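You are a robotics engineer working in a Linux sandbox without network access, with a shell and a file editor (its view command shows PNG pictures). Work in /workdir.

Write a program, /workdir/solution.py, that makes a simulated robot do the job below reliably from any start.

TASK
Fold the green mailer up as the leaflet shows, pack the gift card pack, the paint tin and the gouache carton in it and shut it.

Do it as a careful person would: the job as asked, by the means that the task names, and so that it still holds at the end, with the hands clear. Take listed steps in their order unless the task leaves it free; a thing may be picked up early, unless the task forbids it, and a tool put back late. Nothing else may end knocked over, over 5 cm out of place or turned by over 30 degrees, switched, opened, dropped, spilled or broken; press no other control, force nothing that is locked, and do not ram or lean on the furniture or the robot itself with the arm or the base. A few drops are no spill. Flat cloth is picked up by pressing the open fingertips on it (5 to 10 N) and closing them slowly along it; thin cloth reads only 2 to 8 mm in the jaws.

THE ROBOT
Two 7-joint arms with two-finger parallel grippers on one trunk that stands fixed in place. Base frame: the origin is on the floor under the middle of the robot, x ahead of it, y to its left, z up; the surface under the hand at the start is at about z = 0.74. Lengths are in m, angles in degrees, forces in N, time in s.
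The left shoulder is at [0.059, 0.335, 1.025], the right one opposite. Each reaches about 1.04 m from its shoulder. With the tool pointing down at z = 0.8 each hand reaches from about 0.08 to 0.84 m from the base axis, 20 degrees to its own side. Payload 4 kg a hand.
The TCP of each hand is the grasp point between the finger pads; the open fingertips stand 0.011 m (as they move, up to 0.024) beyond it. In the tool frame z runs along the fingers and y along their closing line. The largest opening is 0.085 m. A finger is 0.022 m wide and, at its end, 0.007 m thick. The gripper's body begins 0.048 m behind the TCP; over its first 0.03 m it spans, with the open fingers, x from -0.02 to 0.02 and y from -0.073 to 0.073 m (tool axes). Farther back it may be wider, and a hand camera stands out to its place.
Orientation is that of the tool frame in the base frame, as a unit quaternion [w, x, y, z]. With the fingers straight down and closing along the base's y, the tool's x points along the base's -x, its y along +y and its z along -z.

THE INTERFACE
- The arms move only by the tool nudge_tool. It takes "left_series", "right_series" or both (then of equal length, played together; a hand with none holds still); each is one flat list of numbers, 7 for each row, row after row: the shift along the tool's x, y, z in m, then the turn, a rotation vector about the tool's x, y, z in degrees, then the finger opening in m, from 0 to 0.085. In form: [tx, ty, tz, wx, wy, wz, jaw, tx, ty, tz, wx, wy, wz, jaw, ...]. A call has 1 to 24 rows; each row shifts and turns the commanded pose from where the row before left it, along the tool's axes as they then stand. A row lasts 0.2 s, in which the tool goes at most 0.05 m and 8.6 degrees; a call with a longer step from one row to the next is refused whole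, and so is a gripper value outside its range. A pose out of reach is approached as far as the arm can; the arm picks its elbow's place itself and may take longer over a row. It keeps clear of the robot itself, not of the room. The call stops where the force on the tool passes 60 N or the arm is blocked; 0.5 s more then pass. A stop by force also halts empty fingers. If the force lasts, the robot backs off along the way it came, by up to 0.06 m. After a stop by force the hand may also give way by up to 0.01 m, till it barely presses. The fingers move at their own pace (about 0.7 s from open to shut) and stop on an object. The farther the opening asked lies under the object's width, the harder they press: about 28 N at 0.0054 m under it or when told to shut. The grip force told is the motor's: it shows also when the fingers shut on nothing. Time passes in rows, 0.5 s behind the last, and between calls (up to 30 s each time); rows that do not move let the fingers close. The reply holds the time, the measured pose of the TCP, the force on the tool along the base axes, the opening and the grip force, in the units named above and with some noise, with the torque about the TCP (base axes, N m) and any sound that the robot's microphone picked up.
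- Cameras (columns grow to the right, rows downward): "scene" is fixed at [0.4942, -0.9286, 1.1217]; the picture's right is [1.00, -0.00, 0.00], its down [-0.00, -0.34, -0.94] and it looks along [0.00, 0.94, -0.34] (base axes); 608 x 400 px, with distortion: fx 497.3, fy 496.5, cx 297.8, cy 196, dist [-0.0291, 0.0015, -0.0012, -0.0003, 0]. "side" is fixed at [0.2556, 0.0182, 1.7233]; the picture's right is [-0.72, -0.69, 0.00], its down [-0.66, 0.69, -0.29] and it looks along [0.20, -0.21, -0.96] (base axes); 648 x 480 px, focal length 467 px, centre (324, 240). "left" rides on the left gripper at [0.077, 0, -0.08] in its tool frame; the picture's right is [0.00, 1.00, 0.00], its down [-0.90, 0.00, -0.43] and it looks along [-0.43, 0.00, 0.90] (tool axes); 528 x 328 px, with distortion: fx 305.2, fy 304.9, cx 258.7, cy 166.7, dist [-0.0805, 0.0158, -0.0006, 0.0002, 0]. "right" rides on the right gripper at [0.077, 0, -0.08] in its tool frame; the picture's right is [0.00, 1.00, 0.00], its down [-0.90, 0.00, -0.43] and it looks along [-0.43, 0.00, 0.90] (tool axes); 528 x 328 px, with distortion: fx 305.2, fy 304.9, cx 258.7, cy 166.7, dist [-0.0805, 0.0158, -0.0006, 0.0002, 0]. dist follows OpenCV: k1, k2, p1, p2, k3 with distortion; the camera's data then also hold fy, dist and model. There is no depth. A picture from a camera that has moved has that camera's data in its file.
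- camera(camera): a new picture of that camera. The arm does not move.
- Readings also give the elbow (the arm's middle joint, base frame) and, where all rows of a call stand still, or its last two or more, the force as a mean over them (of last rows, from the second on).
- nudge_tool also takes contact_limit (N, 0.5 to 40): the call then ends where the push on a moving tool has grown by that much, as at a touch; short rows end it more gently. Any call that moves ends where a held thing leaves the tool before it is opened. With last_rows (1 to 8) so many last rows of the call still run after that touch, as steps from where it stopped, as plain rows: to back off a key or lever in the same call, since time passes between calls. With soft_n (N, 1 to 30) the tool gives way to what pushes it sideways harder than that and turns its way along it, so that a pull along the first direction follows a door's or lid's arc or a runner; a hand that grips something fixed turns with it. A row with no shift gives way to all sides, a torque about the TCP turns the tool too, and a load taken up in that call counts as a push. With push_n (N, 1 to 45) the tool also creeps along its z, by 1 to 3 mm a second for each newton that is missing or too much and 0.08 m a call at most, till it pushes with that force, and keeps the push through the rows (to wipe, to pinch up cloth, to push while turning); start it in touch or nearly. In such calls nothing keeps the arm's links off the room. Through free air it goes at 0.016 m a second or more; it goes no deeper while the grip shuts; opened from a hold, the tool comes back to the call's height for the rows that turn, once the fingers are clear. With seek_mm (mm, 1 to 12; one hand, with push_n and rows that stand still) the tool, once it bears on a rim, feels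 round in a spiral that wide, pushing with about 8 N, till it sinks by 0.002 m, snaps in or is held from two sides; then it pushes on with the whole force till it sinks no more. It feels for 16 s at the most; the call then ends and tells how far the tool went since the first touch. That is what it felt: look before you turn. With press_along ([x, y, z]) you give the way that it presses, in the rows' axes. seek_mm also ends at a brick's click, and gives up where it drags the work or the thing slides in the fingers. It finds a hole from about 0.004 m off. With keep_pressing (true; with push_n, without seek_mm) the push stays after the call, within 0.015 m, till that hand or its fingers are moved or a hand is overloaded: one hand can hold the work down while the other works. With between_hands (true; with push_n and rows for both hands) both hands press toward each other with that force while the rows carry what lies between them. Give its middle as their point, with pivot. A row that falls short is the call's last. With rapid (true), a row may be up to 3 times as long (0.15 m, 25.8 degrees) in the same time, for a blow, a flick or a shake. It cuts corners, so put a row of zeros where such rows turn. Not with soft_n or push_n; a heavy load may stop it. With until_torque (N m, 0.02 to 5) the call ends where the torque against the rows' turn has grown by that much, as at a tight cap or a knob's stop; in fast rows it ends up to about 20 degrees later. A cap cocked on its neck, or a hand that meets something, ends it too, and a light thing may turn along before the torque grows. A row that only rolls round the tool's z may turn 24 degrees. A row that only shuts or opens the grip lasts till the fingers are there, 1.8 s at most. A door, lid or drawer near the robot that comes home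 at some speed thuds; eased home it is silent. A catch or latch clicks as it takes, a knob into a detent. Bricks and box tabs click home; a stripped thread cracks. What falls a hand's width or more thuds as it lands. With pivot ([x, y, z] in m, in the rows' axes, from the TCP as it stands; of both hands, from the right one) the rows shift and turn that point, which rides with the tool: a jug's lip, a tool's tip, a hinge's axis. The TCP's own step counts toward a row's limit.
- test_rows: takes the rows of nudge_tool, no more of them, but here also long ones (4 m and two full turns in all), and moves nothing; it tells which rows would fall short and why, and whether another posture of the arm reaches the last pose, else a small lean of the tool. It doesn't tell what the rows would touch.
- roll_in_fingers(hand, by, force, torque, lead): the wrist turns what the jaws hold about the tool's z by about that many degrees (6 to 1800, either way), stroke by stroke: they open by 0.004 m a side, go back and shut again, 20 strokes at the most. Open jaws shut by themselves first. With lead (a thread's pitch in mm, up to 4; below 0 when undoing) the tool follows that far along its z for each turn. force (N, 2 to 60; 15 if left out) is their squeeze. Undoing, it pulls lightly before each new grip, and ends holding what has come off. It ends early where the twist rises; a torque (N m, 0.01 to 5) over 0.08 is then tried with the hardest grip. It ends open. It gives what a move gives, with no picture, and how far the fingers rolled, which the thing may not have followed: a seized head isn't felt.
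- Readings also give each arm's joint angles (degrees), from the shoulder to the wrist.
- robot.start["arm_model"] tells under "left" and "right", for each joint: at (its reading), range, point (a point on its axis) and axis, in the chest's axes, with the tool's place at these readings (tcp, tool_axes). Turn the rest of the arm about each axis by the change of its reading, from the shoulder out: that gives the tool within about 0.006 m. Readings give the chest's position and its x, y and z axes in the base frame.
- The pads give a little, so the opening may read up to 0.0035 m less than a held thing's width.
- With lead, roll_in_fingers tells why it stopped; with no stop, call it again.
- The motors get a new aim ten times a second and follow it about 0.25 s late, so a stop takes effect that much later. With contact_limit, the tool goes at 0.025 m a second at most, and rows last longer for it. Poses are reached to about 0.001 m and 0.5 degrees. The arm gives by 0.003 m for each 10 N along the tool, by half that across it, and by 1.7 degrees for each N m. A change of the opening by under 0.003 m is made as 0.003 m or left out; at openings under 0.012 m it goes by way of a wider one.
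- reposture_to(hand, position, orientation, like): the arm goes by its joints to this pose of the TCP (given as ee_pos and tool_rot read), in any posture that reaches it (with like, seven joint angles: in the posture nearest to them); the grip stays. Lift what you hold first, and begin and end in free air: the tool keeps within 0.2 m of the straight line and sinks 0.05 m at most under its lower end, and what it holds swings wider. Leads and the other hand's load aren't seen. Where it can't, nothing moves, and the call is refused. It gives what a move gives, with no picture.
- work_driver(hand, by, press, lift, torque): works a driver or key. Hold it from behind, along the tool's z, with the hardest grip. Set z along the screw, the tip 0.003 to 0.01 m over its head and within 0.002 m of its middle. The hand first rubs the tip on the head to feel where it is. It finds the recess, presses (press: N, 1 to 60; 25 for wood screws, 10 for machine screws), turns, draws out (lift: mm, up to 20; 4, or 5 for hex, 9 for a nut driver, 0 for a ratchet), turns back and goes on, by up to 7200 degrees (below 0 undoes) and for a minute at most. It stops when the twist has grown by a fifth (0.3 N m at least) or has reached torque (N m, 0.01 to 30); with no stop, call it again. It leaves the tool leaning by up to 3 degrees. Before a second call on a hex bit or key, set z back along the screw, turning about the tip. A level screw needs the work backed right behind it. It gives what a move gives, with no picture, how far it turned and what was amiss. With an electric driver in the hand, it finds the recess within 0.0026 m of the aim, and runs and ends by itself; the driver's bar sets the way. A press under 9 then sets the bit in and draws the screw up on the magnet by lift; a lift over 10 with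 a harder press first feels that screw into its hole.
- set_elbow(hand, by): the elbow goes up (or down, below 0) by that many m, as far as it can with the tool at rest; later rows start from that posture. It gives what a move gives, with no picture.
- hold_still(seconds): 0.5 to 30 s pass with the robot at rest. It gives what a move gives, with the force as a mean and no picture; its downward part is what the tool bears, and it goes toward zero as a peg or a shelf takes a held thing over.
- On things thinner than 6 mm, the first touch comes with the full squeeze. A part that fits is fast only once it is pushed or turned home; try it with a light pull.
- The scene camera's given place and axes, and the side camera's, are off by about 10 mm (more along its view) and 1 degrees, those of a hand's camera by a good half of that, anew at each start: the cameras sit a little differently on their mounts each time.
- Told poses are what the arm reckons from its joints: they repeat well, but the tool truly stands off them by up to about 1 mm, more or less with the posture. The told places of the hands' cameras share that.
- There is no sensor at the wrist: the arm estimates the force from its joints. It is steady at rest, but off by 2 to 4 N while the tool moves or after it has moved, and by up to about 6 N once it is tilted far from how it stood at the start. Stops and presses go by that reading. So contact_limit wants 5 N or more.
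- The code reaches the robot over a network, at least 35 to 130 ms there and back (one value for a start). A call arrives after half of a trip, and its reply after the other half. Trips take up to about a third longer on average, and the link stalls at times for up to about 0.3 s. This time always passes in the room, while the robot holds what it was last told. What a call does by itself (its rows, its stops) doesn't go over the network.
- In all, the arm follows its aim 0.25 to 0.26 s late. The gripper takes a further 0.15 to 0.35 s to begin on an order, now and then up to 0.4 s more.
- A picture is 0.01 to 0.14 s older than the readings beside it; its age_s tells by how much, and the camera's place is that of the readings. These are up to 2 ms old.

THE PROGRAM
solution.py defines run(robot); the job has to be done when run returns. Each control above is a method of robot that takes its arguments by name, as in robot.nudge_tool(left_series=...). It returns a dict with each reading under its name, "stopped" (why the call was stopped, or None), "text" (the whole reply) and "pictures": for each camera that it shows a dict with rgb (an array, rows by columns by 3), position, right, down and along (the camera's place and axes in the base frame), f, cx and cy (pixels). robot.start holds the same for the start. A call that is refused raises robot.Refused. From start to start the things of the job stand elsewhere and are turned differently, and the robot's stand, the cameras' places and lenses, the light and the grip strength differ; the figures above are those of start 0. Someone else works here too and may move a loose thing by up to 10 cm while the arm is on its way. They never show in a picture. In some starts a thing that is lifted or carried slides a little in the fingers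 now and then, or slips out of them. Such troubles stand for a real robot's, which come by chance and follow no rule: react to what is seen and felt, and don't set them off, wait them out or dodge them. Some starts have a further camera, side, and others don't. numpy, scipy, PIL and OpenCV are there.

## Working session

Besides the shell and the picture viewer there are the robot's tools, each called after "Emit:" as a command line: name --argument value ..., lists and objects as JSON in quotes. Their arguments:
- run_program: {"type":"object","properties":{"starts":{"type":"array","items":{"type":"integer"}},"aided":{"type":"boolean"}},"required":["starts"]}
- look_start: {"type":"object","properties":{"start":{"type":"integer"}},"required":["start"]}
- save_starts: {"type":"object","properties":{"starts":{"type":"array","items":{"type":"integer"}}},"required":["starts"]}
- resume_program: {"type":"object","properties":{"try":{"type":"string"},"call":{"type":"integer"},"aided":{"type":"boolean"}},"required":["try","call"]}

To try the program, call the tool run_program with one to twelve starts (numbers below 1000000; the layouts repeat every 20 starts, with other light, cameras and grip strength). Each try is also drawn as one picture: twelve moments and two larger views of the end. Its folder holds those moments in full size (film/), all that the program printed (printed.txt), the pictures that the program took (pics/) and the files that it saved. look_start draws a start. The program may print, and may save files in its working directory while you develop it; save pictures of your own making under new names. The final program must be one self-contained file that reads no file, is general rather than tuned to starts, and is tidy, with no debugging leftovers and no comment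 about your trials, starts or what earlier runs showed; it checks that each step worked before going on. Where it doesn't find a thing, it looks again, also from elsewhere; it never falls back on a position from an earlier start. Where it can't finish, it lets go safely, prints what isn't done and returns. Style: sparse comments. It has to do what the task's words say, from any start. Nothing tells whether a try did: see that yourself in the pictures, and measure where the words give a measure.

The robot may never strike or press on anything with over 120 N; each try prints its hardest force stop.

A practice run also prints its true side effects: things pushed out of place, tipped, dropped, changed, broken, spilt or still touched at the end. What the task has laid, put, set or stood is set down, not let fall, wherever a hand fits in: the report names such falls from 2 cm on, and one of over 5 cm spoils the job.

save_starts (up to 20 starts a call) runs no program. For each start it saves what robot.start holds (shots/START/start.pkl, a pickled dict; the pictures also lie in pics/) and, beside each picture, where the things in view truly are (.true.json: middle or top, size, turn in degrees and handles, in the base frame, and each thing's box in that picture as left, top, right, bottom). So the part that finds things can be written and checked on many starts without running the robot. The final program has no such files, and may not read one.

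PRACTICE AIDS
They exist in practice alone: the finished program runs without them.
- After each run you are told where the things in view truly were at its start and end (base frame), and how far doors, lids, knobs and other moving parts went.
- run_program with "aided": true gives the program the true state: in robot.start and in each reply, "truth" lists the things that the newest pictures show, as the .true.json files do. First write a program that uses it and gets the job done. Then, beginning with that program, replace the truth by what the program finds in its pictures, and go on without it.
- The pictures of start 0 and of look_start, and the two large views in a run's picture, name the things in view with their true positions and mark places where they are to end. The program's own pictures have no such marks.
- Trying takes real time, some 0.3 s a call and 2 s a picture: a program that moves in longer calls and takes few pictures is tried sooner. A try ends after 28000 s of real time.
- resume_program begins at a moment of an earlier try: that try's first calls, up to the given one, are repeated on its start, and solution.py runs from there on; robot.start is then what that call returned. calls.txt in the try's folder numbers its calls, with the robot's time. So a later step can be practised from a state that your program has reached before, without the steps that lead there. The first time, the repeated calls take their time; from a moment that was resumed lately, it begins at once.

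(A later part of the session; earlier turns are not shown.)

```bash
cd /workdir && sed -n 640,1000p solution.py
```

```text
        """Slides the blank under two fingertips till its front wall overhangs the table."""
        g, goal = self.rig, Frame(self.edge + 0.101, -0.23, -90)

        def tips(F, z):
            half = wrap(goal.yaw - B.yaw) / 2
            v = np.clip(2 * half, -40, 40)
            return {'left': F.tool((-120, -v, z - 2), 100 + half, 14, 185 + half),
                    'right': F.tool((120, v, z), 70 + half, 15, 70 + half)}

        for _ in range(6):
            B = self.B = self.sight_blank()
            if 1000 * abs(B.o[0] - goal.o[0]) + abs(wrap(B.yaw - goal.yaw)) < 5 and B.near(goal, 20, 3):
                return
            g.move(**tips(B, 90))
            if not self.unmoved(BLANK, HANDS, 0.4, 12, 5):
                continue
            g.move(**tips(B, 15))
            g.move(step=5, **tips(B, 0))
            way = self.slide_route(Frame(*(goal.o + 0.1 * (goal.o - B.o))[:2], goal.yaw + 0.1 * wrap(goal.yaw - B.yaw)))
            g.move(step=12, **{h: [tips(F, 0)[h] for F in way] for h in HANDS})
            g.move(**tips(way[-1], 50))
            self.B = goal
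        raise Trouble("the blank would not slide to the table's edge")

    def raise_front(self):
        """Hooks the overhanging front wall up with one finger and pinches it."""
        g = self.rig

        def hook(angle, gap, dip=11, jaw=70):
            p = (-62, -54 - 63 * cosd(angle) - gap, HINGE + 63 * sind(angle))
            return B.tool(p, 0, 15, -90, jaw, (0, jaw / 2, -dip))

        for _ in range(3):
            self.slide_to_edge()
            B = self.B
            g.move(left=drawn(hook(0, 5), 80), right=B.tool((-20, 60, 70), 135, 35, 45))
            g.move(left=drawn(hook(0, 5), 20), right=B.tool((-55, 42, 20), 135, 35, 45))
            if not self.unmoved(BLANK, HANDS, 0.3, 5, 3):
                g.move(**{h: moved(g.aim[h], Z * 100) for h in HANDS})
                continue
            g.move(step=6, left=hook(0, 5), right=B.tool((-55, 42, -1), 135, 35, 45))
            g.steady = {'right'}
            g.move(step=2, left=hook(0, -3))
            g.move(step=4, left=[hook(*w) for w in ((8, -3), (20, -2.5), (35, -2), (50, -1.5), (75, -1.5))])
            g.move(step=4, left=[hook(75, -1.5, 25, jaw) for jaw in (70, 40, 14)])
            g.move(left=front_grip(B, 75))
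            g.steady = {'left'}
            g.move(right=drawn(g.cmd['right'], 100))
            if self.holds('left'):
                return
            self.let_go('left')
        raise Trouble('the front wall could not be picked up')

    def holds(self, hand, low=1.5, high=5):
        return low < self.rig.opening(hand) < high

    def let_go(self, hand):
        g = self.rig
        g.steady.discard(hand)
        g.move(**{hand: [jawed(g.aim[hand], 24)] * 2})
        g.move(**{hand: drawn(g.aim[hand], 70)})

    def carry(self, hand, x, y, yaw, **others):
        g, B, goal = self.rig, self.B, Frame(x, y, yaw)
        way = [B.carry(g.aim[hand], F) for F in B.way_to(goal)]
        g.move(**{hand: [moved(pose, Z * 0.5) for pose in way] + way[-1:]}, **others)
        self.B = goal
        if not self.holds(hand, high=12):
            raise Trouble('the mailer slipped out of the fingers')

    def bend_back(self):
        """Pins the lid and swings the base up, which starts the back wall's crease."""
        g, B = self.rig, self.B

        def pin(z, out=0):
            return B.tool((45 + out, 140 + out / 2, z), 120, 45, 30)

        swing = [(82, 5), (74, 10), (60, 20), (48, 32), (38, 45), (28, 58), (20, 70), (12, 82), (4, 93), (-4, 103)]
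        g.move(left=front_grip(B), right=pin(100, 40))
        g.move(right=pin(15))
        g.move(step=5, right=pin(3))
        g.steady = set(HANDS)
        g.move(left=[front_grip(B, *w) for w in swing])
        g.wait('left', 3)
        g.move(left=[front_grip(B, *w) for w in swing[:4:-1]])
        g.steady = {'left'}
        g.move(right=[pin(20, 10), pin(40, 60), B.tool((260, 150, 100), 100, 40, 10)])
        g.move(left=[front_grip(B, *w) for w in ((38, 45), (50, 32), (62, 20), (76, 10), (90, 0), (105, 0))])

    def overbend_back(self):
        """Folds the back wall far over, so that it springs back to upright."""
        g = self.rig
        self.carry('left', 0.42, -0.15, -175, right=self.B.tool((300, 110, 150), 90, 40, 0))
        B = self.B

        def push(angle, lean, r=54):
            p = np.array([0, 54 + r * cosd(angle), HINGE + r * sind(angle)])
            return touching(B, p, np.array([0, sind(angle), -cosd(angle)]), 180, lean, 90)

        g.move(right=[B.tool((0, v, z), 180, 60, 90) for v, z in ((260, 60), (200, 40), (140, 40))])
        way = ((55, 60, 105), (70, 57, 105), (85, 52, 105), (100, 45, 95), (115, 38, 82),
               (128, 34, 72), (138, 32, 72), (148, 32, 72))
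        g.move(step=8, turn=6, right=[push(a, lean) for a, lean, _ in way], left=[front_grip(B, w) for *_, w in way])
        for angle in (156, 164, 170, 175):
            g.move(step=4, right=[push(angle, 32, 52)] * 8)
        g.wait('right', 5)
        g.move(step=10, right=[push(*w) for w in ((155, 32), (135, 32), (120, 35), (100, 45), (80, 52), (60, 55))])
        g.move(right=B.tool((60, 280, 140), 180, 45, 90), left=front_grip(B))
        self.carry('left', 0.42, -0.22, -90, right=Frame(0.42, -0.22, -90).tool((280, 0, 130), 90, 45))

    def raise_back(self):
        self.carry('left', min(self.B.o[0], 0.385), -0.22, -90)
        self.bend_back()
        for _ in range(2):
            self.overbend_back()
            self.watch(230, -20, 220)
            angle = best_angle(self.rig.look('right'), self.B, half_made)
            self.rig.move(right=self.B.tool((280, 0, 130), 90, 45))
            if angle >= 65:
                return
        raise Trouble('the back wall does not stay up')

    # -- side walls

    def fold_ear(self, B, end):
        """Sweeps the ear of the back (end = 1) or front (-1) wall inward, far enough for it to stay."""
        g, h = self.rig, hands(B)[0]

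        def tip(angle, gap=0):
            way, normal = np.array([[cosd(angle), -end * sind(angle), 0], [sind(angle), end * cosd(angle), 0]])
            return touching(B, np.array([85, end * 55, 10]) + 40 * way + gap * normal, normal, 90, 52, 0)

        first, behind = (-45, B.tool((98, 114, 10), 90, 52)) if end > 0 else (-5, tip(-5, 15))
        g.move(**{h: [drawn(behind, 70), behind]})
        g.move(step=10, **{h: [tip(a) for a in np.linspace(first, 155, 12)]})
        g.wait(h, 3)
        g.move(step=15, **{h: [tip(135, 1), tip(115, 2), tip(95, 4), drawn(tip(85, 8), 70)]})

    def roll_side(self, B, lifted):
        """Gets under the side wall while the other hand holds the mailer `lifted`, and rolls it over the ears."""
        g, (h, holder), v = self.rig, hands(B), -6
        level = g.aim[holder]

        def lead(outer, inner, s, lean, jaw=0):
            p, n = side_chain(outer, inner, s)
            return B.tool(p + v * Y + n * (HINGE + 3.5 * abs(sind(inner + lean))), 90, lean, 0, jaw, (0, -jaw / 2 - 3.5, 0))

        def fork(outer, inner, s, r):
            p, n = side_chain(outer, inner, s)
            p, q = p + n * HINGE, np.array([88, 0, HINGE]) + rot(Y, -outer) @ [r, 0, -HINGE]
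            d = p - q
            return B.tool((p + q) / 2 + v * Y, 90, np.degrees(np.arctan2(d[2], -d[0])), 0, np.linalg.norm(d))

        g.move(**{h: B.tool((250, v, 60), 90, 52)})
        g.move(step=15, **{holder: lifted, h: B.tool((240, v, 9), 90, 50)})
        g.move(step=10, **{h: [B.tool((206, v, 9), 90, 50), B.tool((198, v, 21), 90, 57)]})
        g.move(step=10, **{holder: level, h: B.tool((190, v, 36), 90, 58)})
        g.move(step=10, **{h: [lead(*w, 44, 58) for w in ((25, 41), (40, 58), (55, 77), (70, 100))]})
        g.move(step=5, **{h: lead(82, 122, 42, 56, 30)})
        for w in ((88, 142, 40, 50), (90, 162, 40, 47), (90, 185, 40, 43), (90, 205, 40, 40), (90, 222, 42, 35),
                  (90, 235, 48, 24), (90, 245, 52, 16)):
            g.move(step=4, turn=4, **{h: fork(*w)})
        self.lock_side(B, v)

    def lock_side(self, B, v):
        """Works the inner wall up to the outer one, drags its tabs down into their slots and presses the top flat."""
        g, h = self.rig, hands(B)[0]

        def astride(z, jaw):
            return B.tool((89.4, v, z), 90, jaw=jaw, at=(0, jaw / 2, 0))

        g.clicks = 0
        for z in (12, 10, 9, 9, 8, 8, 7, 7):
            width = g.opening(h)
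            g.move(step=3, **{h: [astride(z, width + 3)] * 2})
            g.move(step=2, **{h: [jawed(astride(z, max(width - 6, 9.4)), 0)] * 3})
            if g.opening(h) < 12:
                for z in (4, 0, -3, -6, -9):
                    if g.clicks < 2 and g.force(h)[2] < 38:
                        g.move(step=2, **{h: jawed(astride(z, 9.4), 0)})
                g.move(step=6, **{h: jawed(astride(5, 9.4), 0)})
            if g.clicks >= 2:
                break
        g.move(**{h: [B.tool((84.6, v, 12), 90, jaw=26)] * 3 + [B.tool((84.6, v, 85), 90, jaw=26), B.tool((83, 0, 78), 90)]})
        for z in (62, 55, 51, 48):
            g.move(step=3, **{h: B.tool((83, 0, z), 90)})
            if g.force(h)[2] > 20:
                break
        g.move(**{h: B.tool((83, 0, 80), 90)})
        if g.clicks < 2:
            raise Trouble("a side wall's tabs did not click home")

    def right_side(self):
        g, B = self.rig, self.B
        self.fold_ear(B, 1)
        self.fold_ear(B, -1)
        self.roll_side(B, B.turn(front_grip(B, 75), (-219, 0, 0), Y, -8))
        g.move(step=15, right=[B.tool((84.6, 0, z), 90, jaw=30) for z in (80, 80, 34)])
        g.move(right=[B.tool((84.6, 0, 34), 90, jaw=14), jawed(B.tool((84.6, 0, 34), 90, jaw=9), 0)])
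        if not self.holds('right', 7, 12):
            raise Trouble('the right side wall is not shut')
        g.steady.add('right')
        self.let_go('left')

    def left_side(self):
        g = self.rig
        self.carry('right', 0.39, -0.345, -90)
        M = self.B.mirrored(-1)
        self.fold_ear(M, 1)
        self.fold_ear(M, -1)
        self.roll_side(M, M.turn(g.aim['right'], (-88, 0, 0), Y, -11))
        g.move(left=moved(g.aim['left'], (0, 60, 60)))

    # -- the lid's wings and flap

    def pinch_front(self, B):
        g, h = self.rig, hands(B)[0]

        def at(z, jaw):
            return B.tool((62, -54, z), 90 - 90 * B.side, jaw=jaw)

        g.move(**{h: at(110, 30)})
        g.move(step=15, **{h: [at(75, 30), at(37, 30)]})
        g.move(**{h: [at(37, 14), at(37, 0)]})
        if not self.holds(h):
            raise Trouble('the front wall could not be gripped')
        g.steady.add(h)

    def swing_panel(self, hand, fork, jaw, top, rest):
        """Takes a panel loosely between the fingers, swings it to `top` and leaves it at `rest`."""
        g = self.rig
        g.move(**{hand: [moved(drawn(fork(0, 70), 100), Z * 25), drawn(fork(0, 70), 65)]})
        g.move(step=15, **{hand: [fork(0, j) for j in (70, 30, 14)]})
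        g.move(**{hand: fork(0, jaw)})
        g.move(**{hand: [fork(a, jaw) for a in np.linspace(0, top, 18)]})
        g.move(**{hand: [fork(a, jaw) for a in np.linspace(top, rest, 10)]})
        g.move(step=15, **{hand: [fork(rest, 20), drawn(fork(rest, 20), 70)]})

    def fold_wing(self, B):
        out, face = lid_way(-27), lid_way(63)

        def fork(angle, jaw):
            e = cosd(angle) * X + sind(angle) * face
            p = LID_HINGE + 77 * X + 62 * out + 28 * e
            return B.along(p, cosd(20) * out + sind(20) * e, sind(20) * out - cosd(20) * e, jaw)

        self.swing_panel(hands(B)[0], fork, 7, 130, 65)

    def fold_flap(self, B):
        def fork(angle, jaw):
            e = lid_way(angle - 27)
            p = LID_HINGE + LID_LENGTH * lid_way(-27) + 40 * e + 20 * X
            return B.along(p, cosd(48) * e + sind(48) * X, cosd(48) * X - sind(48) * e, jaw)

        self.swing_panel(hands(B)[0], fork, 6, 108, 55)

    def crease_wing(self, B):
        """Squeezes the wing flat onto the lid, so that it springs back to square."""
        g, h, out, face = self.rig, hands(B)[0], lid_way(-28), lid_way(62)

        def at(u, behind, jaw=38):
            p = LID_HINGE + (u + 4.6) * X + 52 * out + (jaw / 2 - behind) * face
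            return B.along(p, cosd(25) * X + sind(25) * out, cosd(25) * out - sind(25) * X, jaw)

        g.move(**{h: B.tool((150, 70, 200), 90, 30, 20, 38)})
        g.move(**{h: [moved(at(140, 12), Z * 25), at(122, 12)]})
        g.move(step=6, **{h: [at(96, 12), at(78, 8), at(58, 5)]})
        g.move(step=5, **{h: [at(56, 3, 22), at(42, 3, 22)]})
        g.move(**{h: [at(42, 2, jaw) for jaw in (14, 9, 9)]})
        g.wait(h, 3)
        g.move(step=15, **{h: [at(42, 4, 22), at(50, 6, 36), at(100, 6, 36), at(130, 6, 36)]})
        g.move(**{h: B.tool((160, 30, 170), 90, 25, 0, 38)})

    def fold_lid_parts(self):
        g = self.rig
        self.carry('right', *HOME, left=moved(g.aim['left'], (0, 90, 0)))
        self.pinch_front(self.B.mirrored(-1))
        self.let_go('right')
        self.fold_wing(self.B)
        self.crease_wing(self.B)
        self.let_go('left')
        g.move(left=self.B.mirrored(-1).tool((200, -20, 150), 90, 20))
        self.pinch_front(self.B)
        self.carry('right', 0.42, -0.11, -90, left=moved(g.aim['left'], (0, 110, 0)))
        self.fold_wing(self.B.mirrored(-1))
        self.carry('right', 0.44, -0.22, -90)
        self.fold_flap(self.B.mirrored(-1))
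        self.carry('right', 0.42, -0.32, -90)
        self.crease_wing(self.B.mirrored(-1))
        self.carry('right', *HOME, left=moved(g.aim['left'], (0, 110, 0)))
        self.let_go('right')

    def lid_parts(self):
        g = self.rig
        for _ in range(2):
            self.fold_lid_parts()
            self.bring_home()
            g.move(**{hands(B)[0]: [B.tool((200, -60, 230), -30, 30, -30, 85)] * 2 for B in (self.B, self.B.mirrored(-1))})
            shots = g.look(*HANDS)
            if all(best_angle(shots, self.B, lambda a: box_panels(**{part: a})) >= least
                   for part, least in (('flap', 25), ('right', 45), ('left', 45))):
                return
            self.pinch_front(self.B)
        raise Trouble("the lid's wings and flap do not stay folded")

    # -- packing

    def watch(self, u=150, v=-60, z=175):
        self.rig.move(right=[self.B.tool((u, v, z), -20, 18, -10, 85)] * 2)

    def box_at_home(self):
        return self.B.near(Frame(*HOME), 10, 5) and self.unmoved(OPEN_BOX, ['right'], 0.48, 6, 3)

    def sight_box(self):
        for place in ((150, -60, 175), (190, -90, 240), (140, -120, 300)):
            self.watch(*place)
            B = self.sight(OPEN_BOX, ['right'], 0.65)
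            if B:
                return B
        raise Trouble('the mailer is not to be seen')

    def shift_box(self, place):
        for _ in range(2):
            self.B = self.sight_box()
        self.pinch_front(self.B)
        self.carry('right', *place)
        self.let_go('right')
        self.watch()

    def bring_home(self):
        """Looks at the open mailer and, if it has been moved, carries it back."""
        self.watch()
        for _ in range(3):
            if self.box_at_home():
                return
            self.shift_box(HOME)
        raise Trouble('the mailer does not stay in its place')

    def outside(self, F):
        """How far (mm) F lies outside the mailer's walls."""
        return (np.abs(self.B.local(F.o)[:2]) - (89, 55)).max()

    def spot(self, item, near, span, floor, least):
        """Where the left camera sees the item, on the level `floor` or on top of the mailer's walls; else None."""
        shot = self.rig.look('left')[0]
        F, match = find_item(shot, item, near, span, floor, self.edge)
        perched, other = find_item(shot, item, self.B.o, 100, RIM, self.edge)
        if other > match and abs(self.outside(perched)) < item.length / 2:
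            F, match = perched, other
        return F if match > least else None

    def sightings(self, item):
        """Looks over the table for the item, from one place after another."""
        g = self.rig
        for x, y, az in 2 * [(0.45, 0.15, -90), (0.42, 0, 180), (0.42, 0.2, 180), (0.45, 0.3, 90), (0.42, -0.1, -90)]:
            g.move(left=moved(g.aim['left'], Z * max(0, 1050 - 1000 * g.aim['left'].p[2])))
            g.move(left=[upright(x, y, 1.05, az)] * 2)
            g.keep_elbow_in()
            F = self.spot(item, (0.45, y), 230, TRAY, 0.5)
            if F:
                yield F
```

```bash
cd /workdir && sed -n 1000,1280p solution.py
```

```text
                yield F
        raise Unseen(f'the {item.name} is not to be seen')

    def in_box(self, F):
        return self.outside(F) < -5 and F.floor < RIM

    def over(self, item, u, v, floor, spare=-4):
        return around(item, Frame(*self.B.point((u, v, 0))[:2], self.B.yaw - 90), floor, spare)

    def grips(self, item):
        return abs(self.rig.opening('left') - item.width) < 2.6

    def grasp(self, item, F, spare):
        """Goes down about the item and grips it. `load` is then the item as it lies, flat or on its side."""
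        g = self.rig
        g.go(step=5, touch=8, left=around(item, F, 0, spare))
        short = max(0, 1000 * (g.pose('left').p - g.aim['left'].p)[2])
        if short > 5:
            return False
        for lying in (item, item._replace(width=item.tall, tall=item.width)):
            g.go(left=[around(lying, F, short, s) for s in (4, -4, -4)])
            if self.grips(lying):
                self.load = lying
                return True
        g.move(left=[jawed(g.cmd['left'], item.width + spare)] * 2)
        return False

    def approach(self, item, F):
        """Hovers over the item in two stages. Returns where it is seen, or None, and whether the hand is over it."""
        for above in (100, 30):
            self.rig.move(left=around(item, F, above, 24))
            seen = self.spot(item, F.o, 120, TRAY, 0.5 if item.colour or above > 50 else 0.3)
            if not seen or np.linalg.norm(seen.o - F.o) > 0.012:
                return seen, False
            F = seen if above > 50 else F
        return F, True

    def drag(self, item, F, shift):
        """Slides the item under the fingertips by `shift` (mm, in F), to make room for the fingers beside it."""
        g = self.rig
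        g.move(left=[F.tool((0, 0, item.tall + 60), 0)] * 3)
        g.go(step=3, touch=7, left=F.tool((0, 0, item.tall - 8), 0))
        g.move(step=5, left=moved(g.cmd['left'], F.R @ shift - Z))
        g.move(left=drawn(g.cmd['left'], 60))

    def pick(self, item):
        """Takes the item up from wherever it lies, unless it has fallen into the mailer: then returns its place."""
        g, F, sightings, shifts = self.rig, None, self.sightings(item), [0, 28, -56, 56]
        for _ in range(12):
            F = F or next(sightings)
            if self.in_box(F):
                return F
            if self.outside(F) < 70 and F.floor < RIM and not self.B.near(Frame(*ASIDE), 10, 5):
                g.move(left=upright(0.42, 0.05, 1.05, 180))
                self.shift_box(ASIDE)
            F, over_it = self.approach(item, F)
            if over_it and self.grasp(item, F, 18):
                return None
            g.move(left=drawn(g.cmd['left'], 50))
            shift = over_it and F.floor < RIM and shifts and shifts.pop(0)
            if shift:
                self.drag(item, F, shift * Y)
        raise Trouble(f'the {item.name} could not be picked up')

    def bring(self, *way, **how):
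        """Moves the load; False if it has slipped out."""
        self.rig.go(left=list(way), **how)
        if not self.grips(self.load):
            self.load = None
        return bool(self.load)

    def bring_over(self):
        """Takes the load past the lid's wing to above its seat, once the mailer is seen in its place."""
        item, parked = self.load, drawn(self.rig.cmd['left'], 35)
        front, past = 20 - item.length / 2, item.width / 2 - 62
        stations = (-190, -45, 45), (-165, front, 80), (past, front, 80), (past + 10, 0, 80), (item.seat[0], 0, 80)
        for _ in range(3):
            way = [self.over(item, *p) for p in stations]
            if not (self.bring(parked) and self.bring(way[0])):
                return False
            if self.box_at_home():
                if not self.bring(*way[1:]):
                    return False
                if self.box_at_home():
                    return True
                if not self.bring(*way[::-1]):
                    return False
            parked = around(item, Frame(0.42, 0.12, -180), 45)
            if not self.bring(parked):
                return False
            self.bring_home()
        raise Trouble('the mailer does not stay in its place')

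    def set_down(self):
        """Lowers the load midway between the walls. Where one holds it up, the hand gives way and goes on down."""
        g, item, (u, v, floor) = self.rig, self.load, self.load.seat
        held = self.bring(self.over(item, u, 0, floor + 18), step=15, touch=15)
        for shift in 2 * (0, -6, 4):
            seat = self.over(item, u, v + shift, floor - 3)
            high = (g.pose('left').p - seat.p)[2] * 1000
            if not held or high < 8:
                break
            held = self.bring(moved(seat, Z * high), seat, step=3, touch=7)
        g.move(left=[jawed(g.cmd['left'], item.width + 7)] * 3)
        self.load = None
        return held

    def look_in(self, item):
        """Where the item lies in the mailer, or None."""
        g = self.rig
        u, _, z = self.B.local(g.cmd['left'].p)
        g.move(left=moved(g.cmd['left'], Z * max(0, 100 - z)))
        way = [(-190, -55, max(z, 100)), (-190, -55, 100), (-40, -55, 100)] if u < -100 or z > 150 else []
        g.move(left=[self.over(item, *p, 7) for p in way + [(item.seat[0], -30, 100)] * 2])
        F = self.spot(item, self.B.o, 70, item.seat[2], 0.45)
        return F if F and self.in_box(F) else None

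    def leave_box(self, item):
        self.rig.move(left=[self.over(item, u, -55, 100, 7) for u in (-40, -190)])

    def on_seat(self, item, F):
        return F.near(Frame(*self.B.point(item.seat)[:2], self.B.yaw - 90, floor=F.floor), 9, 9)

    def reseat(self, item, F):
        """Sets an item that lies in the mailer down anew, or else draws it away from the walls. True if set down."""
        g, (u, v, floor) = self.rig, item.seat
        place, azimuth = self.B.local(F.o)[:2], wrap(F.yaw - self.B.yaw)
        hand = np.abs(rot(Z, azimuth)[:2, 1]) * (item.width / 2 + 34 - floor / 2)
        if azimuth < 30 and (np.abs(place) + hand < (88, 60)).all():
            g.move(left=around(item, F, 80 - floor, 12))
            if self.grasp(item, F, 12):
                way = around(self.load, F, 25), self.over(self.load, u, v, floor + 25)
                return self.bring(*way, step=10) and self.set_down()
            g.move(left=drawn(g.cmd['left'], 60))
        tip = Frame(*self.B.point((*np.clip(place, (-50, -30), (50, 10)), 0))[:2], self.B.yaw - 90, floor=THICK)
        self.drag(item, tip, tip.R.T @ self.B.R @ (*np.clip((u, v) - place, -25, 25), 0))
        self.leave_box(item)
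        self.bring_home()
        return False

    def pack(self, item):
        fixes = 3
        for _ in range(6):
            fallen = self.pick(item)
            laid = not fallen and self.bring_over() and self.set_down()
            F = self.look_in(item) or fallen
            while F and fixes and not (laid and self.on_seat(item, F)):
                laid, fixes = self.reseat(item, F), fixes - 1
                F = self.look_in(item)
            self.leave_box(item)
            if laid or F:
                return
        raise Trouble(f'the {item.name} could not be packed')

    def pack_all(self):
        self.bring_home()
        try:
            self.pack(CARD)
        except Unseen:
            self.pack(CARD_FACE_DOWN)
        self.pack(TIN)
        self.pack(CARTON)

    # -- shutting

    def brace(self):
        """Pinches the left wall, which squares the mailer to the hand, then holds it down with one finger."""
        g = self.rig

        def astride(z, jaw):
            return self.B.mirrored(-1).tool((84.6, -10, z), 90, 20, -90, jaw)

        def press(z):
            return self.B.mirrored(-1).tool((85.5, -10, z), 90, 38, 0, 20, (0, -10, 0))

        for _ in range(3):
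            self.bring_home()
            self.B = self.sight_box()
            g.move(left=[moved(astride(110, 30), self.B.R @ (-70, -30, 0)), astride(95, 30)])
            if self.box_at_home():
                g.move(step=10, left=[astride(48, jaw) for jaw in (30, 14, 0, 0)])
                pinched = self.holds('left', 7, 12)
                g.move(step=10, left=[astride(48, 20)] * 4 + [astride(80, 20), press(72)])
                g.move(step=3, left=press(58))
                if pinched and g.pose('left').p[2] - g.aim['left'].p[2] > 0.003:
                    g.steady = {'left'}
                    return
            self.unbrace()
        raise Trouble('the mailer could not be held down')

    def unbrace(self):
        g = self.rig
        g.steady = set()
        g.move(step=15, left=moved(g.aim['left'], Z * 30))
        g.move(left=moved(g.aim['left'], self.B.R @ (-55, 0, 55)))

    def close_lid(self):
        """Leads the flap in and presses the lid down. Returns how far (mm) it stood proud under the finger."""
        g, B, jaw = self.rig, self.B, 45

        def lead(lid, flap, r, lean, gap=0):
            n, y = lid_way(lid + flap - 90), lid_way(90 - lean)
            p = LID_HINGE + LID_LENGTH * lid_way(lid) + r * lid_way(lid + flap)
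            return B.tool(p + n * (HINGE + gap + 3.5 * abs(n @ y)) - y * (3.5 + jaw / 2), 0, lean, 90, jaw)

        def press(lid, lean, jaw=62, gap=0):
            p = LID_HINGE + 63 * lid_way(lid) + lid_way(lid - 90) * (HINGE + gap - 3) + lid_way(90 - lean) * jaw / 2
            return B.tool(p, 0, lean, 90, jaw)

        g.move(right=B.tool((150, 70, 235), 0, 10, 30, jaw))
        g.move(right=[moved(lead(-27, 52, 36, 15, 20), Z * 45), lead(-27, 52, 36, 15, 14)])
        g.move(step=6, right=[lead(*w) for w in ((-27, 52, 36, 15), (-12, 58, 36, 10), (3, 64, 36, 5), (15, 71, 36, 1),
                                                  (25, 80, 36, -2), (35, 91, 36, -5))])
        for w in ((45, 105, 36, -6), (52, 117, 36, -8), (58, 115, 36, -13), (64, 110, 32, -15),
                  (70, 105, 25, -11), (75, 101, 18, -7)):
            g.move(step=6, right=lead(*w))
        g.move(step=4, right=[press(76, -7, 52), press(78, -6)])
        for w in ((85, -2), (90, 0), (94, 0)):
            g.move(step=4, right=press(*w))
        g.wait('right', 3)
        proud = (g.pose('right').p - press(90, 0).p)[2] * 1000
        g.move(step=8, right=press(90, 0, gap=50))
        return proud

    def lid_angle(self):
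        self.watch()
        self.B = self.sight(SHUT_BOX, ['right'], 0.6) or self.B
        return best_angle(self.rig.look('right'), self.B, lambda a: box_panels(a - 30, 90 if a > 105 else 48)) - 30

    def reopen(self, lid):
        """Swings a lid whose flap has stayed outside back open."""
        def under(angle, u=40):
            return self.B.tool(LID_HINGE + 126 * lid_way(angle) + u * X, 90, 76)

        self.rig.move(right=[moved(under(lid + 32, 150), Z * 60), under(lid + 32, 120)])
        self.rig.move(step=10, right=[under(a) for a in np.linspace(lid + 32, -35, 12)] + [under(15), under(15, 150)])

    def shut(self):
        for _ in range(3):
            self.brace()
            proud = self.close_lid()
            lid = self.lid_angle()
            if lid < 70:
                self.reopen(lid)
            self.unbrace()
            if proud < 2 and lid >= 80 and self.lid_angle() >= 80:
                return
            if lid >= 70:
                break
        raise Trouble('the lid does not stay shut')

    def withdraw(self):
        g = self.rig
        g.steady, g.cmd = set(), {h: g.pose(h)._replace(jaw=g.cmd[h].jaw) for h in HANDS}
        if self.load:
            g.go(step=5, touch=8, left=moved(g.cmd['left'], -Z * 100))
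        for h in HANDS:
            pose = jawed(g.pose(h), min(85, g.opening(h) + 16))
            g.go(**{h: [pose] * 3})
            g.go(step=10, touch=20, **{h: drawn(pose, 80)})


def run(robot):
    job = Job(robot)
    steps = [('find the blank', job.survey),
             ('raise the front wall', job.raise_front),
             ('raise the back wall', job.raise_back),
             ('roll the right side', job.right_side),
             ('roll the left side', job.left_side),
             ("fold the lid's wings and flap", job.lid_parts),
             ('pack the goods', job.pack_all),
             ('shut the lid', job.shut)]
    for i, (_, step) in enumerate(steps):
        try:
            step()
        except Exception as why:
            print(f'Stopped, as {why}. Not done:', '; '.join(name for name, _ in steps[i:]))
            job.withdraw()
            return
    print('The mailer is folded, packed and shut.')
```

```bash
cd /workdir && ls runs/094_start159 runs/094_start159/film; sed -n 236,262p runs/094_start159/calls.txt; ls runs/094_start159/pics | grep png | sed -n 18,34p | tr '\n' ' '; echo; sed -n 262,278p runs/094_start152/calls.txt; ls runs/094_start152/pics | grep png | sed -n 22,40p | tr '\n' ' '
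```

```text
runs/094_start159:
calls.txt
film
film.png
pics
printed.txt
solution.py

runs/094_start159/film:
00_0s.png
01_31s.png
02_59s.png
03_88s.png
04_115s.png
05_149s.png
06_187s.png
07_233s.png
08_290s.png
09_382s.png
10_473s.png
11_558s.png
236 473.4 s nudge_tool
237 474.4 s nudge_tool
238 475.5 s nudge_tool
239 475.6 s camera
240 478.0 s nudge_tool
241 479.5 s nudge_tool
242 482.7 s nudge_tool
243 482.8 s camera
244 485.4 s nudge_tool
245 485.5 s camera
246 486.9 s nudge_tool
247 487.0 s camera
248 489.5 s nudge_tool
249 491.0 s nudge_tool
250 492.0 s nudge_tool
251 495.3 s nudge_tool
252 495.4 s camera
253 497.4 s nudge_tool
254 497.5 s camera
255 500.5 s nudge_tool
256 502.9 s nudge_tool
257 504.5 s nudge_tool
258 505.4 s nudge_tool
259 506.6 s nudge_tool
260 506.7 s camera
261 508.9 s nudge_tool
262 509.9 s nudge_tool
037_right.png 076_right.png 225_right.png 227_left.png 228_right.png 231_right.png 235_left.png 237_left.png 239_left.png 244_right.png 247_right.png 258_left.png 263_left.png 265_left.png 267_left.png 272_right.png 274_right.png 
262 511.2 s camera
263 514.9 s nudge_tool
264 517.3 s nudge_tool
265 518.9 s nudge_tool
266 520.6 s nudge_tool
267 522.0 s nudge_tool
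268 522.1 s camera
269 524.1 s nudge_tool
270 525.1 s nudge_tool
271 525.2 s camera
272 526.2 s nudge_tool
273 526.3 s camera
274 531.8 s nudge_tool
275 533.3 s nudge_tool
276 533.4 s camera
277 536.7 s nudge_tool
278 540.8 s nudge_tool
235_right.png 237_right.png 242_left.png 244_left.png 246_left.png 251_right.png 253_right.png 260_left.png 264_left.png 266_left.png 269_left.png 272_left.png 275_left.png 280_right.png 282_right.png 288_left.png 293_left.png 295_left.png 297_left.png 
```

```bash
cd /workdir && python3 - <<'E'
import cv2,numpy as np
a=[('094_start159',n) for n in ('239_left','244_right','247_right','258_left','272_right','274_right')]+[('094_start152',n) for n in ('264_left','266_left','269_left','272_left','275_left','288_left')]
ims=[]
for d,n in a:
    im=cv2.imread(f'runs/{d}/pics/{n}.png'); cv2.putText(im,d[-3:]+' '+n,(4,20),0,0.6,(0,0,255),2); ims.append(im)
cv2.imwrite('v/chk094.png',np.vstack([np.hstack(ims[i:i+3]) for i in range(0,12,3)]))
E
```

```text
(no output)
```

View /workdir/v/chk094.png

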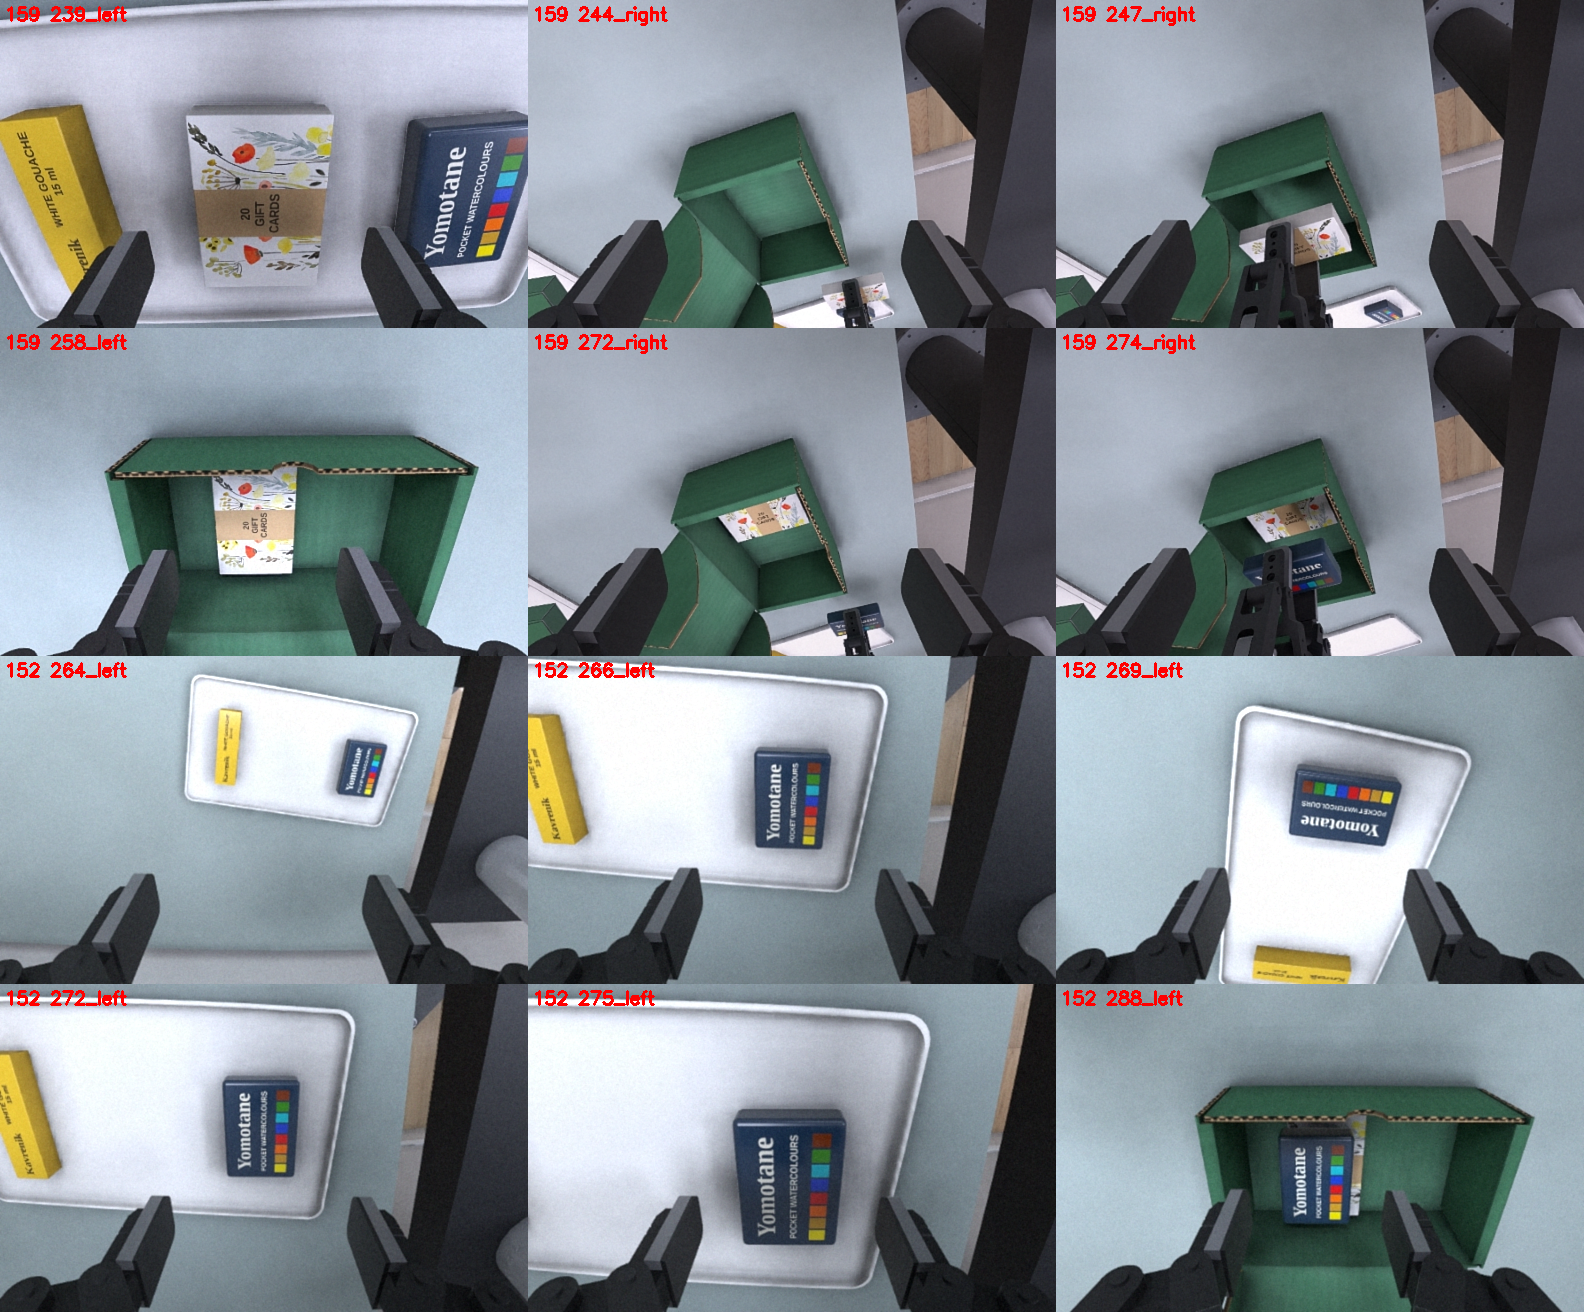

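Emit:
run_program --starts '[207,235,258,265,160,161,162,163,164,167,168,169]'

```text
start 207: the program ran to its end; ended at 573 s after 303 calls; force stops 0; side effects: none; picture: runs/095_start207/film.png
truly, at the start (base frame, m): green mailer middle [0.366, -0.242, 0.741], turned -91.0 degrees; gift card pack middle [0.443, 0.134, 0.752], turned -83.0 degrees; green mailer inside top [0.37, -0.242, 0.743], turned -91.0 degrees; paint tin middle [0.354, 0.119, 0.752], turned -78.0 degrees; gouache carton middle [0.525, 0.147, 0.753], turned -79.0 degrees; goods tray middle [0.438, 0.133, 0.745], turned -81.0 degrees; green mailer back wall middle [0.451, -0.243, 0.741], turned to -0.0 degrees (shut 90.0, open 0.0); green mailer right back ear middle [0.448, -0.352, 0.741], turned to 0.0 degrees (shut 90.0, open 0.0); green mailer lid middle [0.535, -0.244, 0.741], turned to -0.0 degrees (shut 90.0, open 0.0); green mailer right lid wing middle [0.534, -0.344, 0.741], turned to 0.0 degrees (shut 90.0, open 0.0); green mailer right outer wall middle [0.364, -0.362, 0.741], turned to -0.0 degrees (shut 90.0, open 0.0); green mailer right wall top middle [0.364, -0.397, 0.741], turned to 0.0 degrees (shut 90.0, open 0.0); green mailer left back ear middle [0.451, -0.134, 0.741], turned to 0.0 degrees (shut 90.0, open 0.0); green mailer tuck flap middle [0.615, -0.245, 0.741], turned to -0.0 degrees (shut 90.0, open 0.0); green mailer right inner wall middle [0.363, -0.431, 0.741], turned to 0.0 degrees (shut 90.0, open 0.0); green mailer left lid wing middle [0.537, -0.144, 0.741], turned to 0.0 degrees (shut 90.0, open 0.0)
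truly, at the end (base frame, m): green mailer middle [0.42, -0.208, 0.741], turned -90.0 degrees; gift card pack middle [0.422, -0.228, 0.751], turned -179.0 degrees; green mailer inside top [0.424, -0.208, 0.743], turned -90.0 degrees; paint tin middle [0.424, -0.235, 0.767], turned 180.0 degrees; gouache carton middle [0.423, -0.173, 0.752], turned 180.0 degrees; green mailer left wall top middle [0.42, -0.123, 0.804], turned to 91.8 degrees (shut 90.0, open 0.0); green mailer left outer wall middle [0.42, -0.12, 0.773], turned to 89.6 degrees (shut 90.0, open 0.0); green mailer left lid wing middle [0.421, -0.135, 0.779], turned to 98.6 degrees (shut 90.0, open 0.0); green mailer left inner wall middle [0.42, -0.127, 0.773], turned to 87.6 degrees (shut 90.0, open 0.0); green mailer left front ear middle [0.389, -0.123, 0.772], turned to 89.5 degrees (shut 90.0, open 0.0); green mailer right wall top middle [0.42, -0.294, 0.805], turned to 90.0 degrees (shut 90.0, open 0.0); green mailer left back ear middle [0.449, -0.123, 0.771], turned to 89.5 degrees (shut 90.0, open 0.0); green mailer right front ear middle [0.39, -0.294, 0.772], turned to 89.5 degrees (shut 90.0, open 0.0); green mailer right outer wall middle [0.42, -0.297, 0.773], turned to 89.6 degrees (shut 90.0, open 0.0); green mailer right lid wing middle [0.422, -0.282, 0.779], turned to 97.9 degrees (shut 90.0, open 0.0); green mailer right inner wall middle [0.42, -0.29, 0.774], turned to 89.3 degrees (shut 90.0, open 0.0)
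truly, parts that move: green mailer back wall turns from 90 (shut) to 0 (open) degrees: -0 at the start, -0 to 161.9 on the way, 91.1 at the end; green mailer right back ear turns from 90 (shut) to 0 (open) degrees: 0 at the start, -76.6 to 152.6 on the way, 89.5 at the end; green mailer lid turns from 90 (shut) to 0 (open) degrees: -0 at the start, -59.6 to 91.4 on the way, 91.4 at the end; green mailer right lid wing turns from 90 (shut) to 0 (open) degrees: 0 at the start, 0 to 172 on the way, 97.9 at the end; green mailer right outer wall turns from 90 (shut) to 0 (open) degrees: -0 at the start, -0 to 90.4 on the way, 89.6 at the end; green mailer right wall top turns from 90 (shut) to 0 (open) degrees: 0 at the start, 0 to 99.1 on the way, 90 at the end; green mailer left back ear turns from 90 (shut) to 0 (open) degrees: 0 at the start, -76.6 to 156.4 on the way, 89.5 at the end; green mailer tuck flap turns from 90 (shut) to 0 (open) degrees: -0 at the start, -0.5 to 115.5 on the way, 88.2 at the end
The mailer is folded, packed and shut.

start 235: the program ran to its end; ended at 582 s after 304 calls; force stops 0; side effects: none; picture: runs/095_start235/film.png
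truly, at the start (base frame, m): green mailer middle [0.455, -0.055, 0.741], turned -56.0 degrees; gift card pack middle [0.478, 0.287, 0.752], turned -93.0 degrees; green mailer inside top [0.458, -0.053, 0.743], turned -56.0 degrees; paint tin middle [0.388, 0.288, 0.752], turned -88.0 degrees; gouache carton middle [0.561, 0.285, 0.753], turned -89.0 degrees; goods tray middle [0.473, 0.287, 0.745], turned -91.0 degrees; green mailer front wall middle [0.384, -0.103, 0.741], turned to 0.0 degrees (shut 90.0, open 0.0); green mailer left front ear middle [0.324, -0.012, 0.741], turned to -0.0 degrees (shut 90.0, open 0.0); green mailer left outer wall middle [0.387, 0.044, 0.741], turned to -0.0 degrees (shut 90.0, open 0.0); green mailer left wall top middle [0.368, 0.073, 0.741], turned to 0.0 degrees (shut 90.0, open 0.0); green mailer left inner wall middle [0.349, 0.102, 0.741], turned to 0.0 degrees (shut 90.0, open 0.0); green mailer back wall middle [0.525, -0.007, 0.741], turned to -0.0 degrees (shut 90.0, open 0.0); green mailer left back ear middle [0.463, 0.082, 0.741], turned to 0.0 degrees (shut 90.0, open 0.0); green mailer right front ear middle [0.446, -0.192, 0.741], turned to -0.0 degrees (shut 90.0, open 0.0); green mailer left lid wing middle [0.539, 0.123, 0.741], turned to 0.0 degrees (shut 90.0, open 0.0); green mailer right outer wall middle [0.522, -0.154, 0.741], turned to -0.0 degrees (shut 90.0, open 0.0)
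truly, at the end (base frame, m): green mailer middle [0.42, -0.208, 0.741], turned -90.0 degrees; gift card pack middle [0.421, -0.231, 0.751], turned 180.0 degrees; green mailer inside top [0.424, -0.208, 0.743], turned -90.0 degrees; paint tin middle [0.422, -0.237, 0.767], turned 179.0 degrees; gouache carton middle [0.421, -0.174, 0.752], turned 180.0 degrees; green mailer left wall top middle [0.42, -0.123, 0.804], turned to 92.4 degrees (shut 90.0, open 0.0); green mailer left outer wall middle [0.42, -0.12, 0.773], turned to 89.6 degrees (shut 90.0, open 0.0); green mailer left lid wing middle [0.421, -0.133, 0.779], turned to 95.7 degrees (shut 90.0, open 0.0); green mailer left inner wall middle [0.42, -0.127, 0.773], turned to 87.0 degrees (shut 90.0, open 0.0); green mailer left front ear middle [0.389, -0.123, 0.772], turned to 89.5 degrees (shut 90.0, open 0.0); green mailer right wall top middle [0.419, -0.293, 0.804], turned to 92.3 degrees (shut 90.0, open 0.0); green mailer left back ear middle [0.449, -0.123, 0.771], turned to 89.5 degrees (shut 90.0, open 0.0); green mailer right front ear middle [0.389, -0.293, 0.772], turned to 89.5 degrees (shut 90.0, open 0.0); green mailer right outer wall middle [0.419, -0.297, 0.773], turned to 89.6 degrees (shut 90.0, open 0.0); green mailer right lid wing middle [0.421, -0.283, 0.779], turned to 95.7 degrees (shut 90.0, open 0.0); green mailer right inner wall middle [0.419, -0.29, 0.773], turned to 87.0 degrees (shut 90.0, open 0.0)
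truly, parts that move: green mailer front wall turns from 90 (shut) to 0 (open) degrees: 0 at the start, 0 to 103.1 on the way, 89.2 at the end; green mailer left front ear turns from 90 (shut) to 0 (open) degrees: -0 at the start, -0 to 156.5 on the way, 89.5 at the end; green mailer left outer wall turns from 90 (shut) to 0 (open) degrees: -0 at the start, -0 to 90.4 on the way, 89.6 at the end; green mailer left wall top turns from 90 (shut) to 0 (open) degrees: 0 at the start, 0 to 99.5 on the way, 92.4 at the end; green mailer left inner wall turns from 90 (shut) to 0 (open) degrees: 0 at the start, 0 to 100.2 on the way, 87 at the end; green mailer back wall turns from 90 (shut) to 0 (open) degrees: -0 at the start, -0 to 162 on the way, 91.1 at the end; green mailer left back ear turns from 90 (shut) to 0 (open) degrees: 0 at the start, -76.7 to 157.5 on the way, 89.5 at the end; green mailer right front ear turns from 90 (shut) to 0 (open) degrees: -0 at the start, -0 to 156.8 on the way, 89.5 at the end
The mailer is folded, packed and shut.

start 258: the program ran to its end; ended at 610 s after 305 calls; force stops 0; side effects: none; picture: runs/095_start258/film.png
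truly, at the start (base frame, m): green mailer middle [0.416, -0.098, 0.741], turned -71.0 degrees; gift card pack middle [0.486, 0.291, 0.752], turned -78.0 degrees; green mailer inside top [0.42, -0.096, 0.743], turned -71.0 degrees; paint tin middle [0.398, 0.269, 0.752], turned -73.0 degrees; gouache carton middle [0.566, 0.311, 0.753], turned -74.0 degrees; goods tray middle [0.481, 0.29, 0.745], turned -76.0 degrees; green mailer right back ear middle [0.531, -0.173, 0.741], turned to 0.0 degrees (shut 90.0, open 0.0); green mailer back wall middle [0.497, -0.07, 0.741], turned to -0.0 degrees (shut 90.0, open 0.0); green mailer right outer wall middle [0.455, -0.211, 0.741], turned to -0.0 degrees (shut 90.0, open 0.0); green mailer right lid wing middle [0.609, -0.137, 0.741], turned to 0.0 degrees (shut 90.0, open 0.0); green mailer right wall top middle [0.466, -0.244, 0.741], turned to 0.0 degrees (shut 90.0, open 0.0); green mailer lid middle [0.576, -0.042, 0.741], turned to -0.0 degrees (shut 90.0, open 0.0); green mailer right inner wall middle [0.478, -0.276, 0.741], turned to 0.0 degrees (shut 90.0, open 0.0); green mailer right front ear middle [0.372, -0.228, 0.741], turned to -0.0 degrees (shut 90.0, open 0.0); green mailer front wall middle [0.335, -0.125, 0.741], turned to 0.0 degrees (shut 90.0, open 0.0); green mailer tuck flap middle [0.652, -0.016, 0.741], turned to -0.0 degrees (shut 90.0, open 0.0)
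truly, at the end (base frame, m): green mailer middle [0.42, -0.209, 0.741], turned -90.0 degrees; gift card pack middle [0.422, -0.229, 0.751], turned 180.0 degrees; green mailer inside top [0.424, -0.209, 0.743], turned -90.0 degrees; paint tin middle [0.427, -0.235, 0.767], turned 179.0 degrees; gouache carton middle [0.425, -0.175, 0.752], turned 180.0 degrees; green mailer left wall top middle [0.42, -0.124, 0.804], turned to 91.8 degrees (shut 90.0, open 0.0); green mailer left outer wall middle [0.42, -0.12, 0.773], turned to 89.6 degrees (shut 90.0, open 0.0); green mailer left lid wing middle [0.421, -0.135, 0.779], turned to 97.8 degrees (shut 90.0, open 0.0); green mailer left inner wall middle [0.42, -0.127, 0.773], turned to 87.5 degrees (shut 90.0, open 0.0); green mailer left front ear middle [0.39, -0.124, 0.772], turned to 89.5 degrees (shut 90.0, open 0.0); green mailer right wall top middle [0.42, -0.294, 0.804], turned to 92.2 degrees (shut 90.0, open 0.0); green mailer left back ear middle [0.45, -0.124, 0.771], turned to 89.5 degrees (shut 90.0, open 0.0); green mailer right front ear middle [0.39, -0.294, 0.772], turned to 89.5 degrees (shut 90.0, open 0.0); green mailer right outer wall middle [0.42, -0.297, 0.773], turned to 89.6 degrees (shut 90.0, open 0.0); green mailer right lid wing middle [0.421, -0.283, 0.779], turned to 97.7 degrees (shut 90.0, open 0.0); green mailer right inner wall middle [0.42, -0.29, 0.773], turned to 87.2 degrees (shut 90.0, open 0.0)
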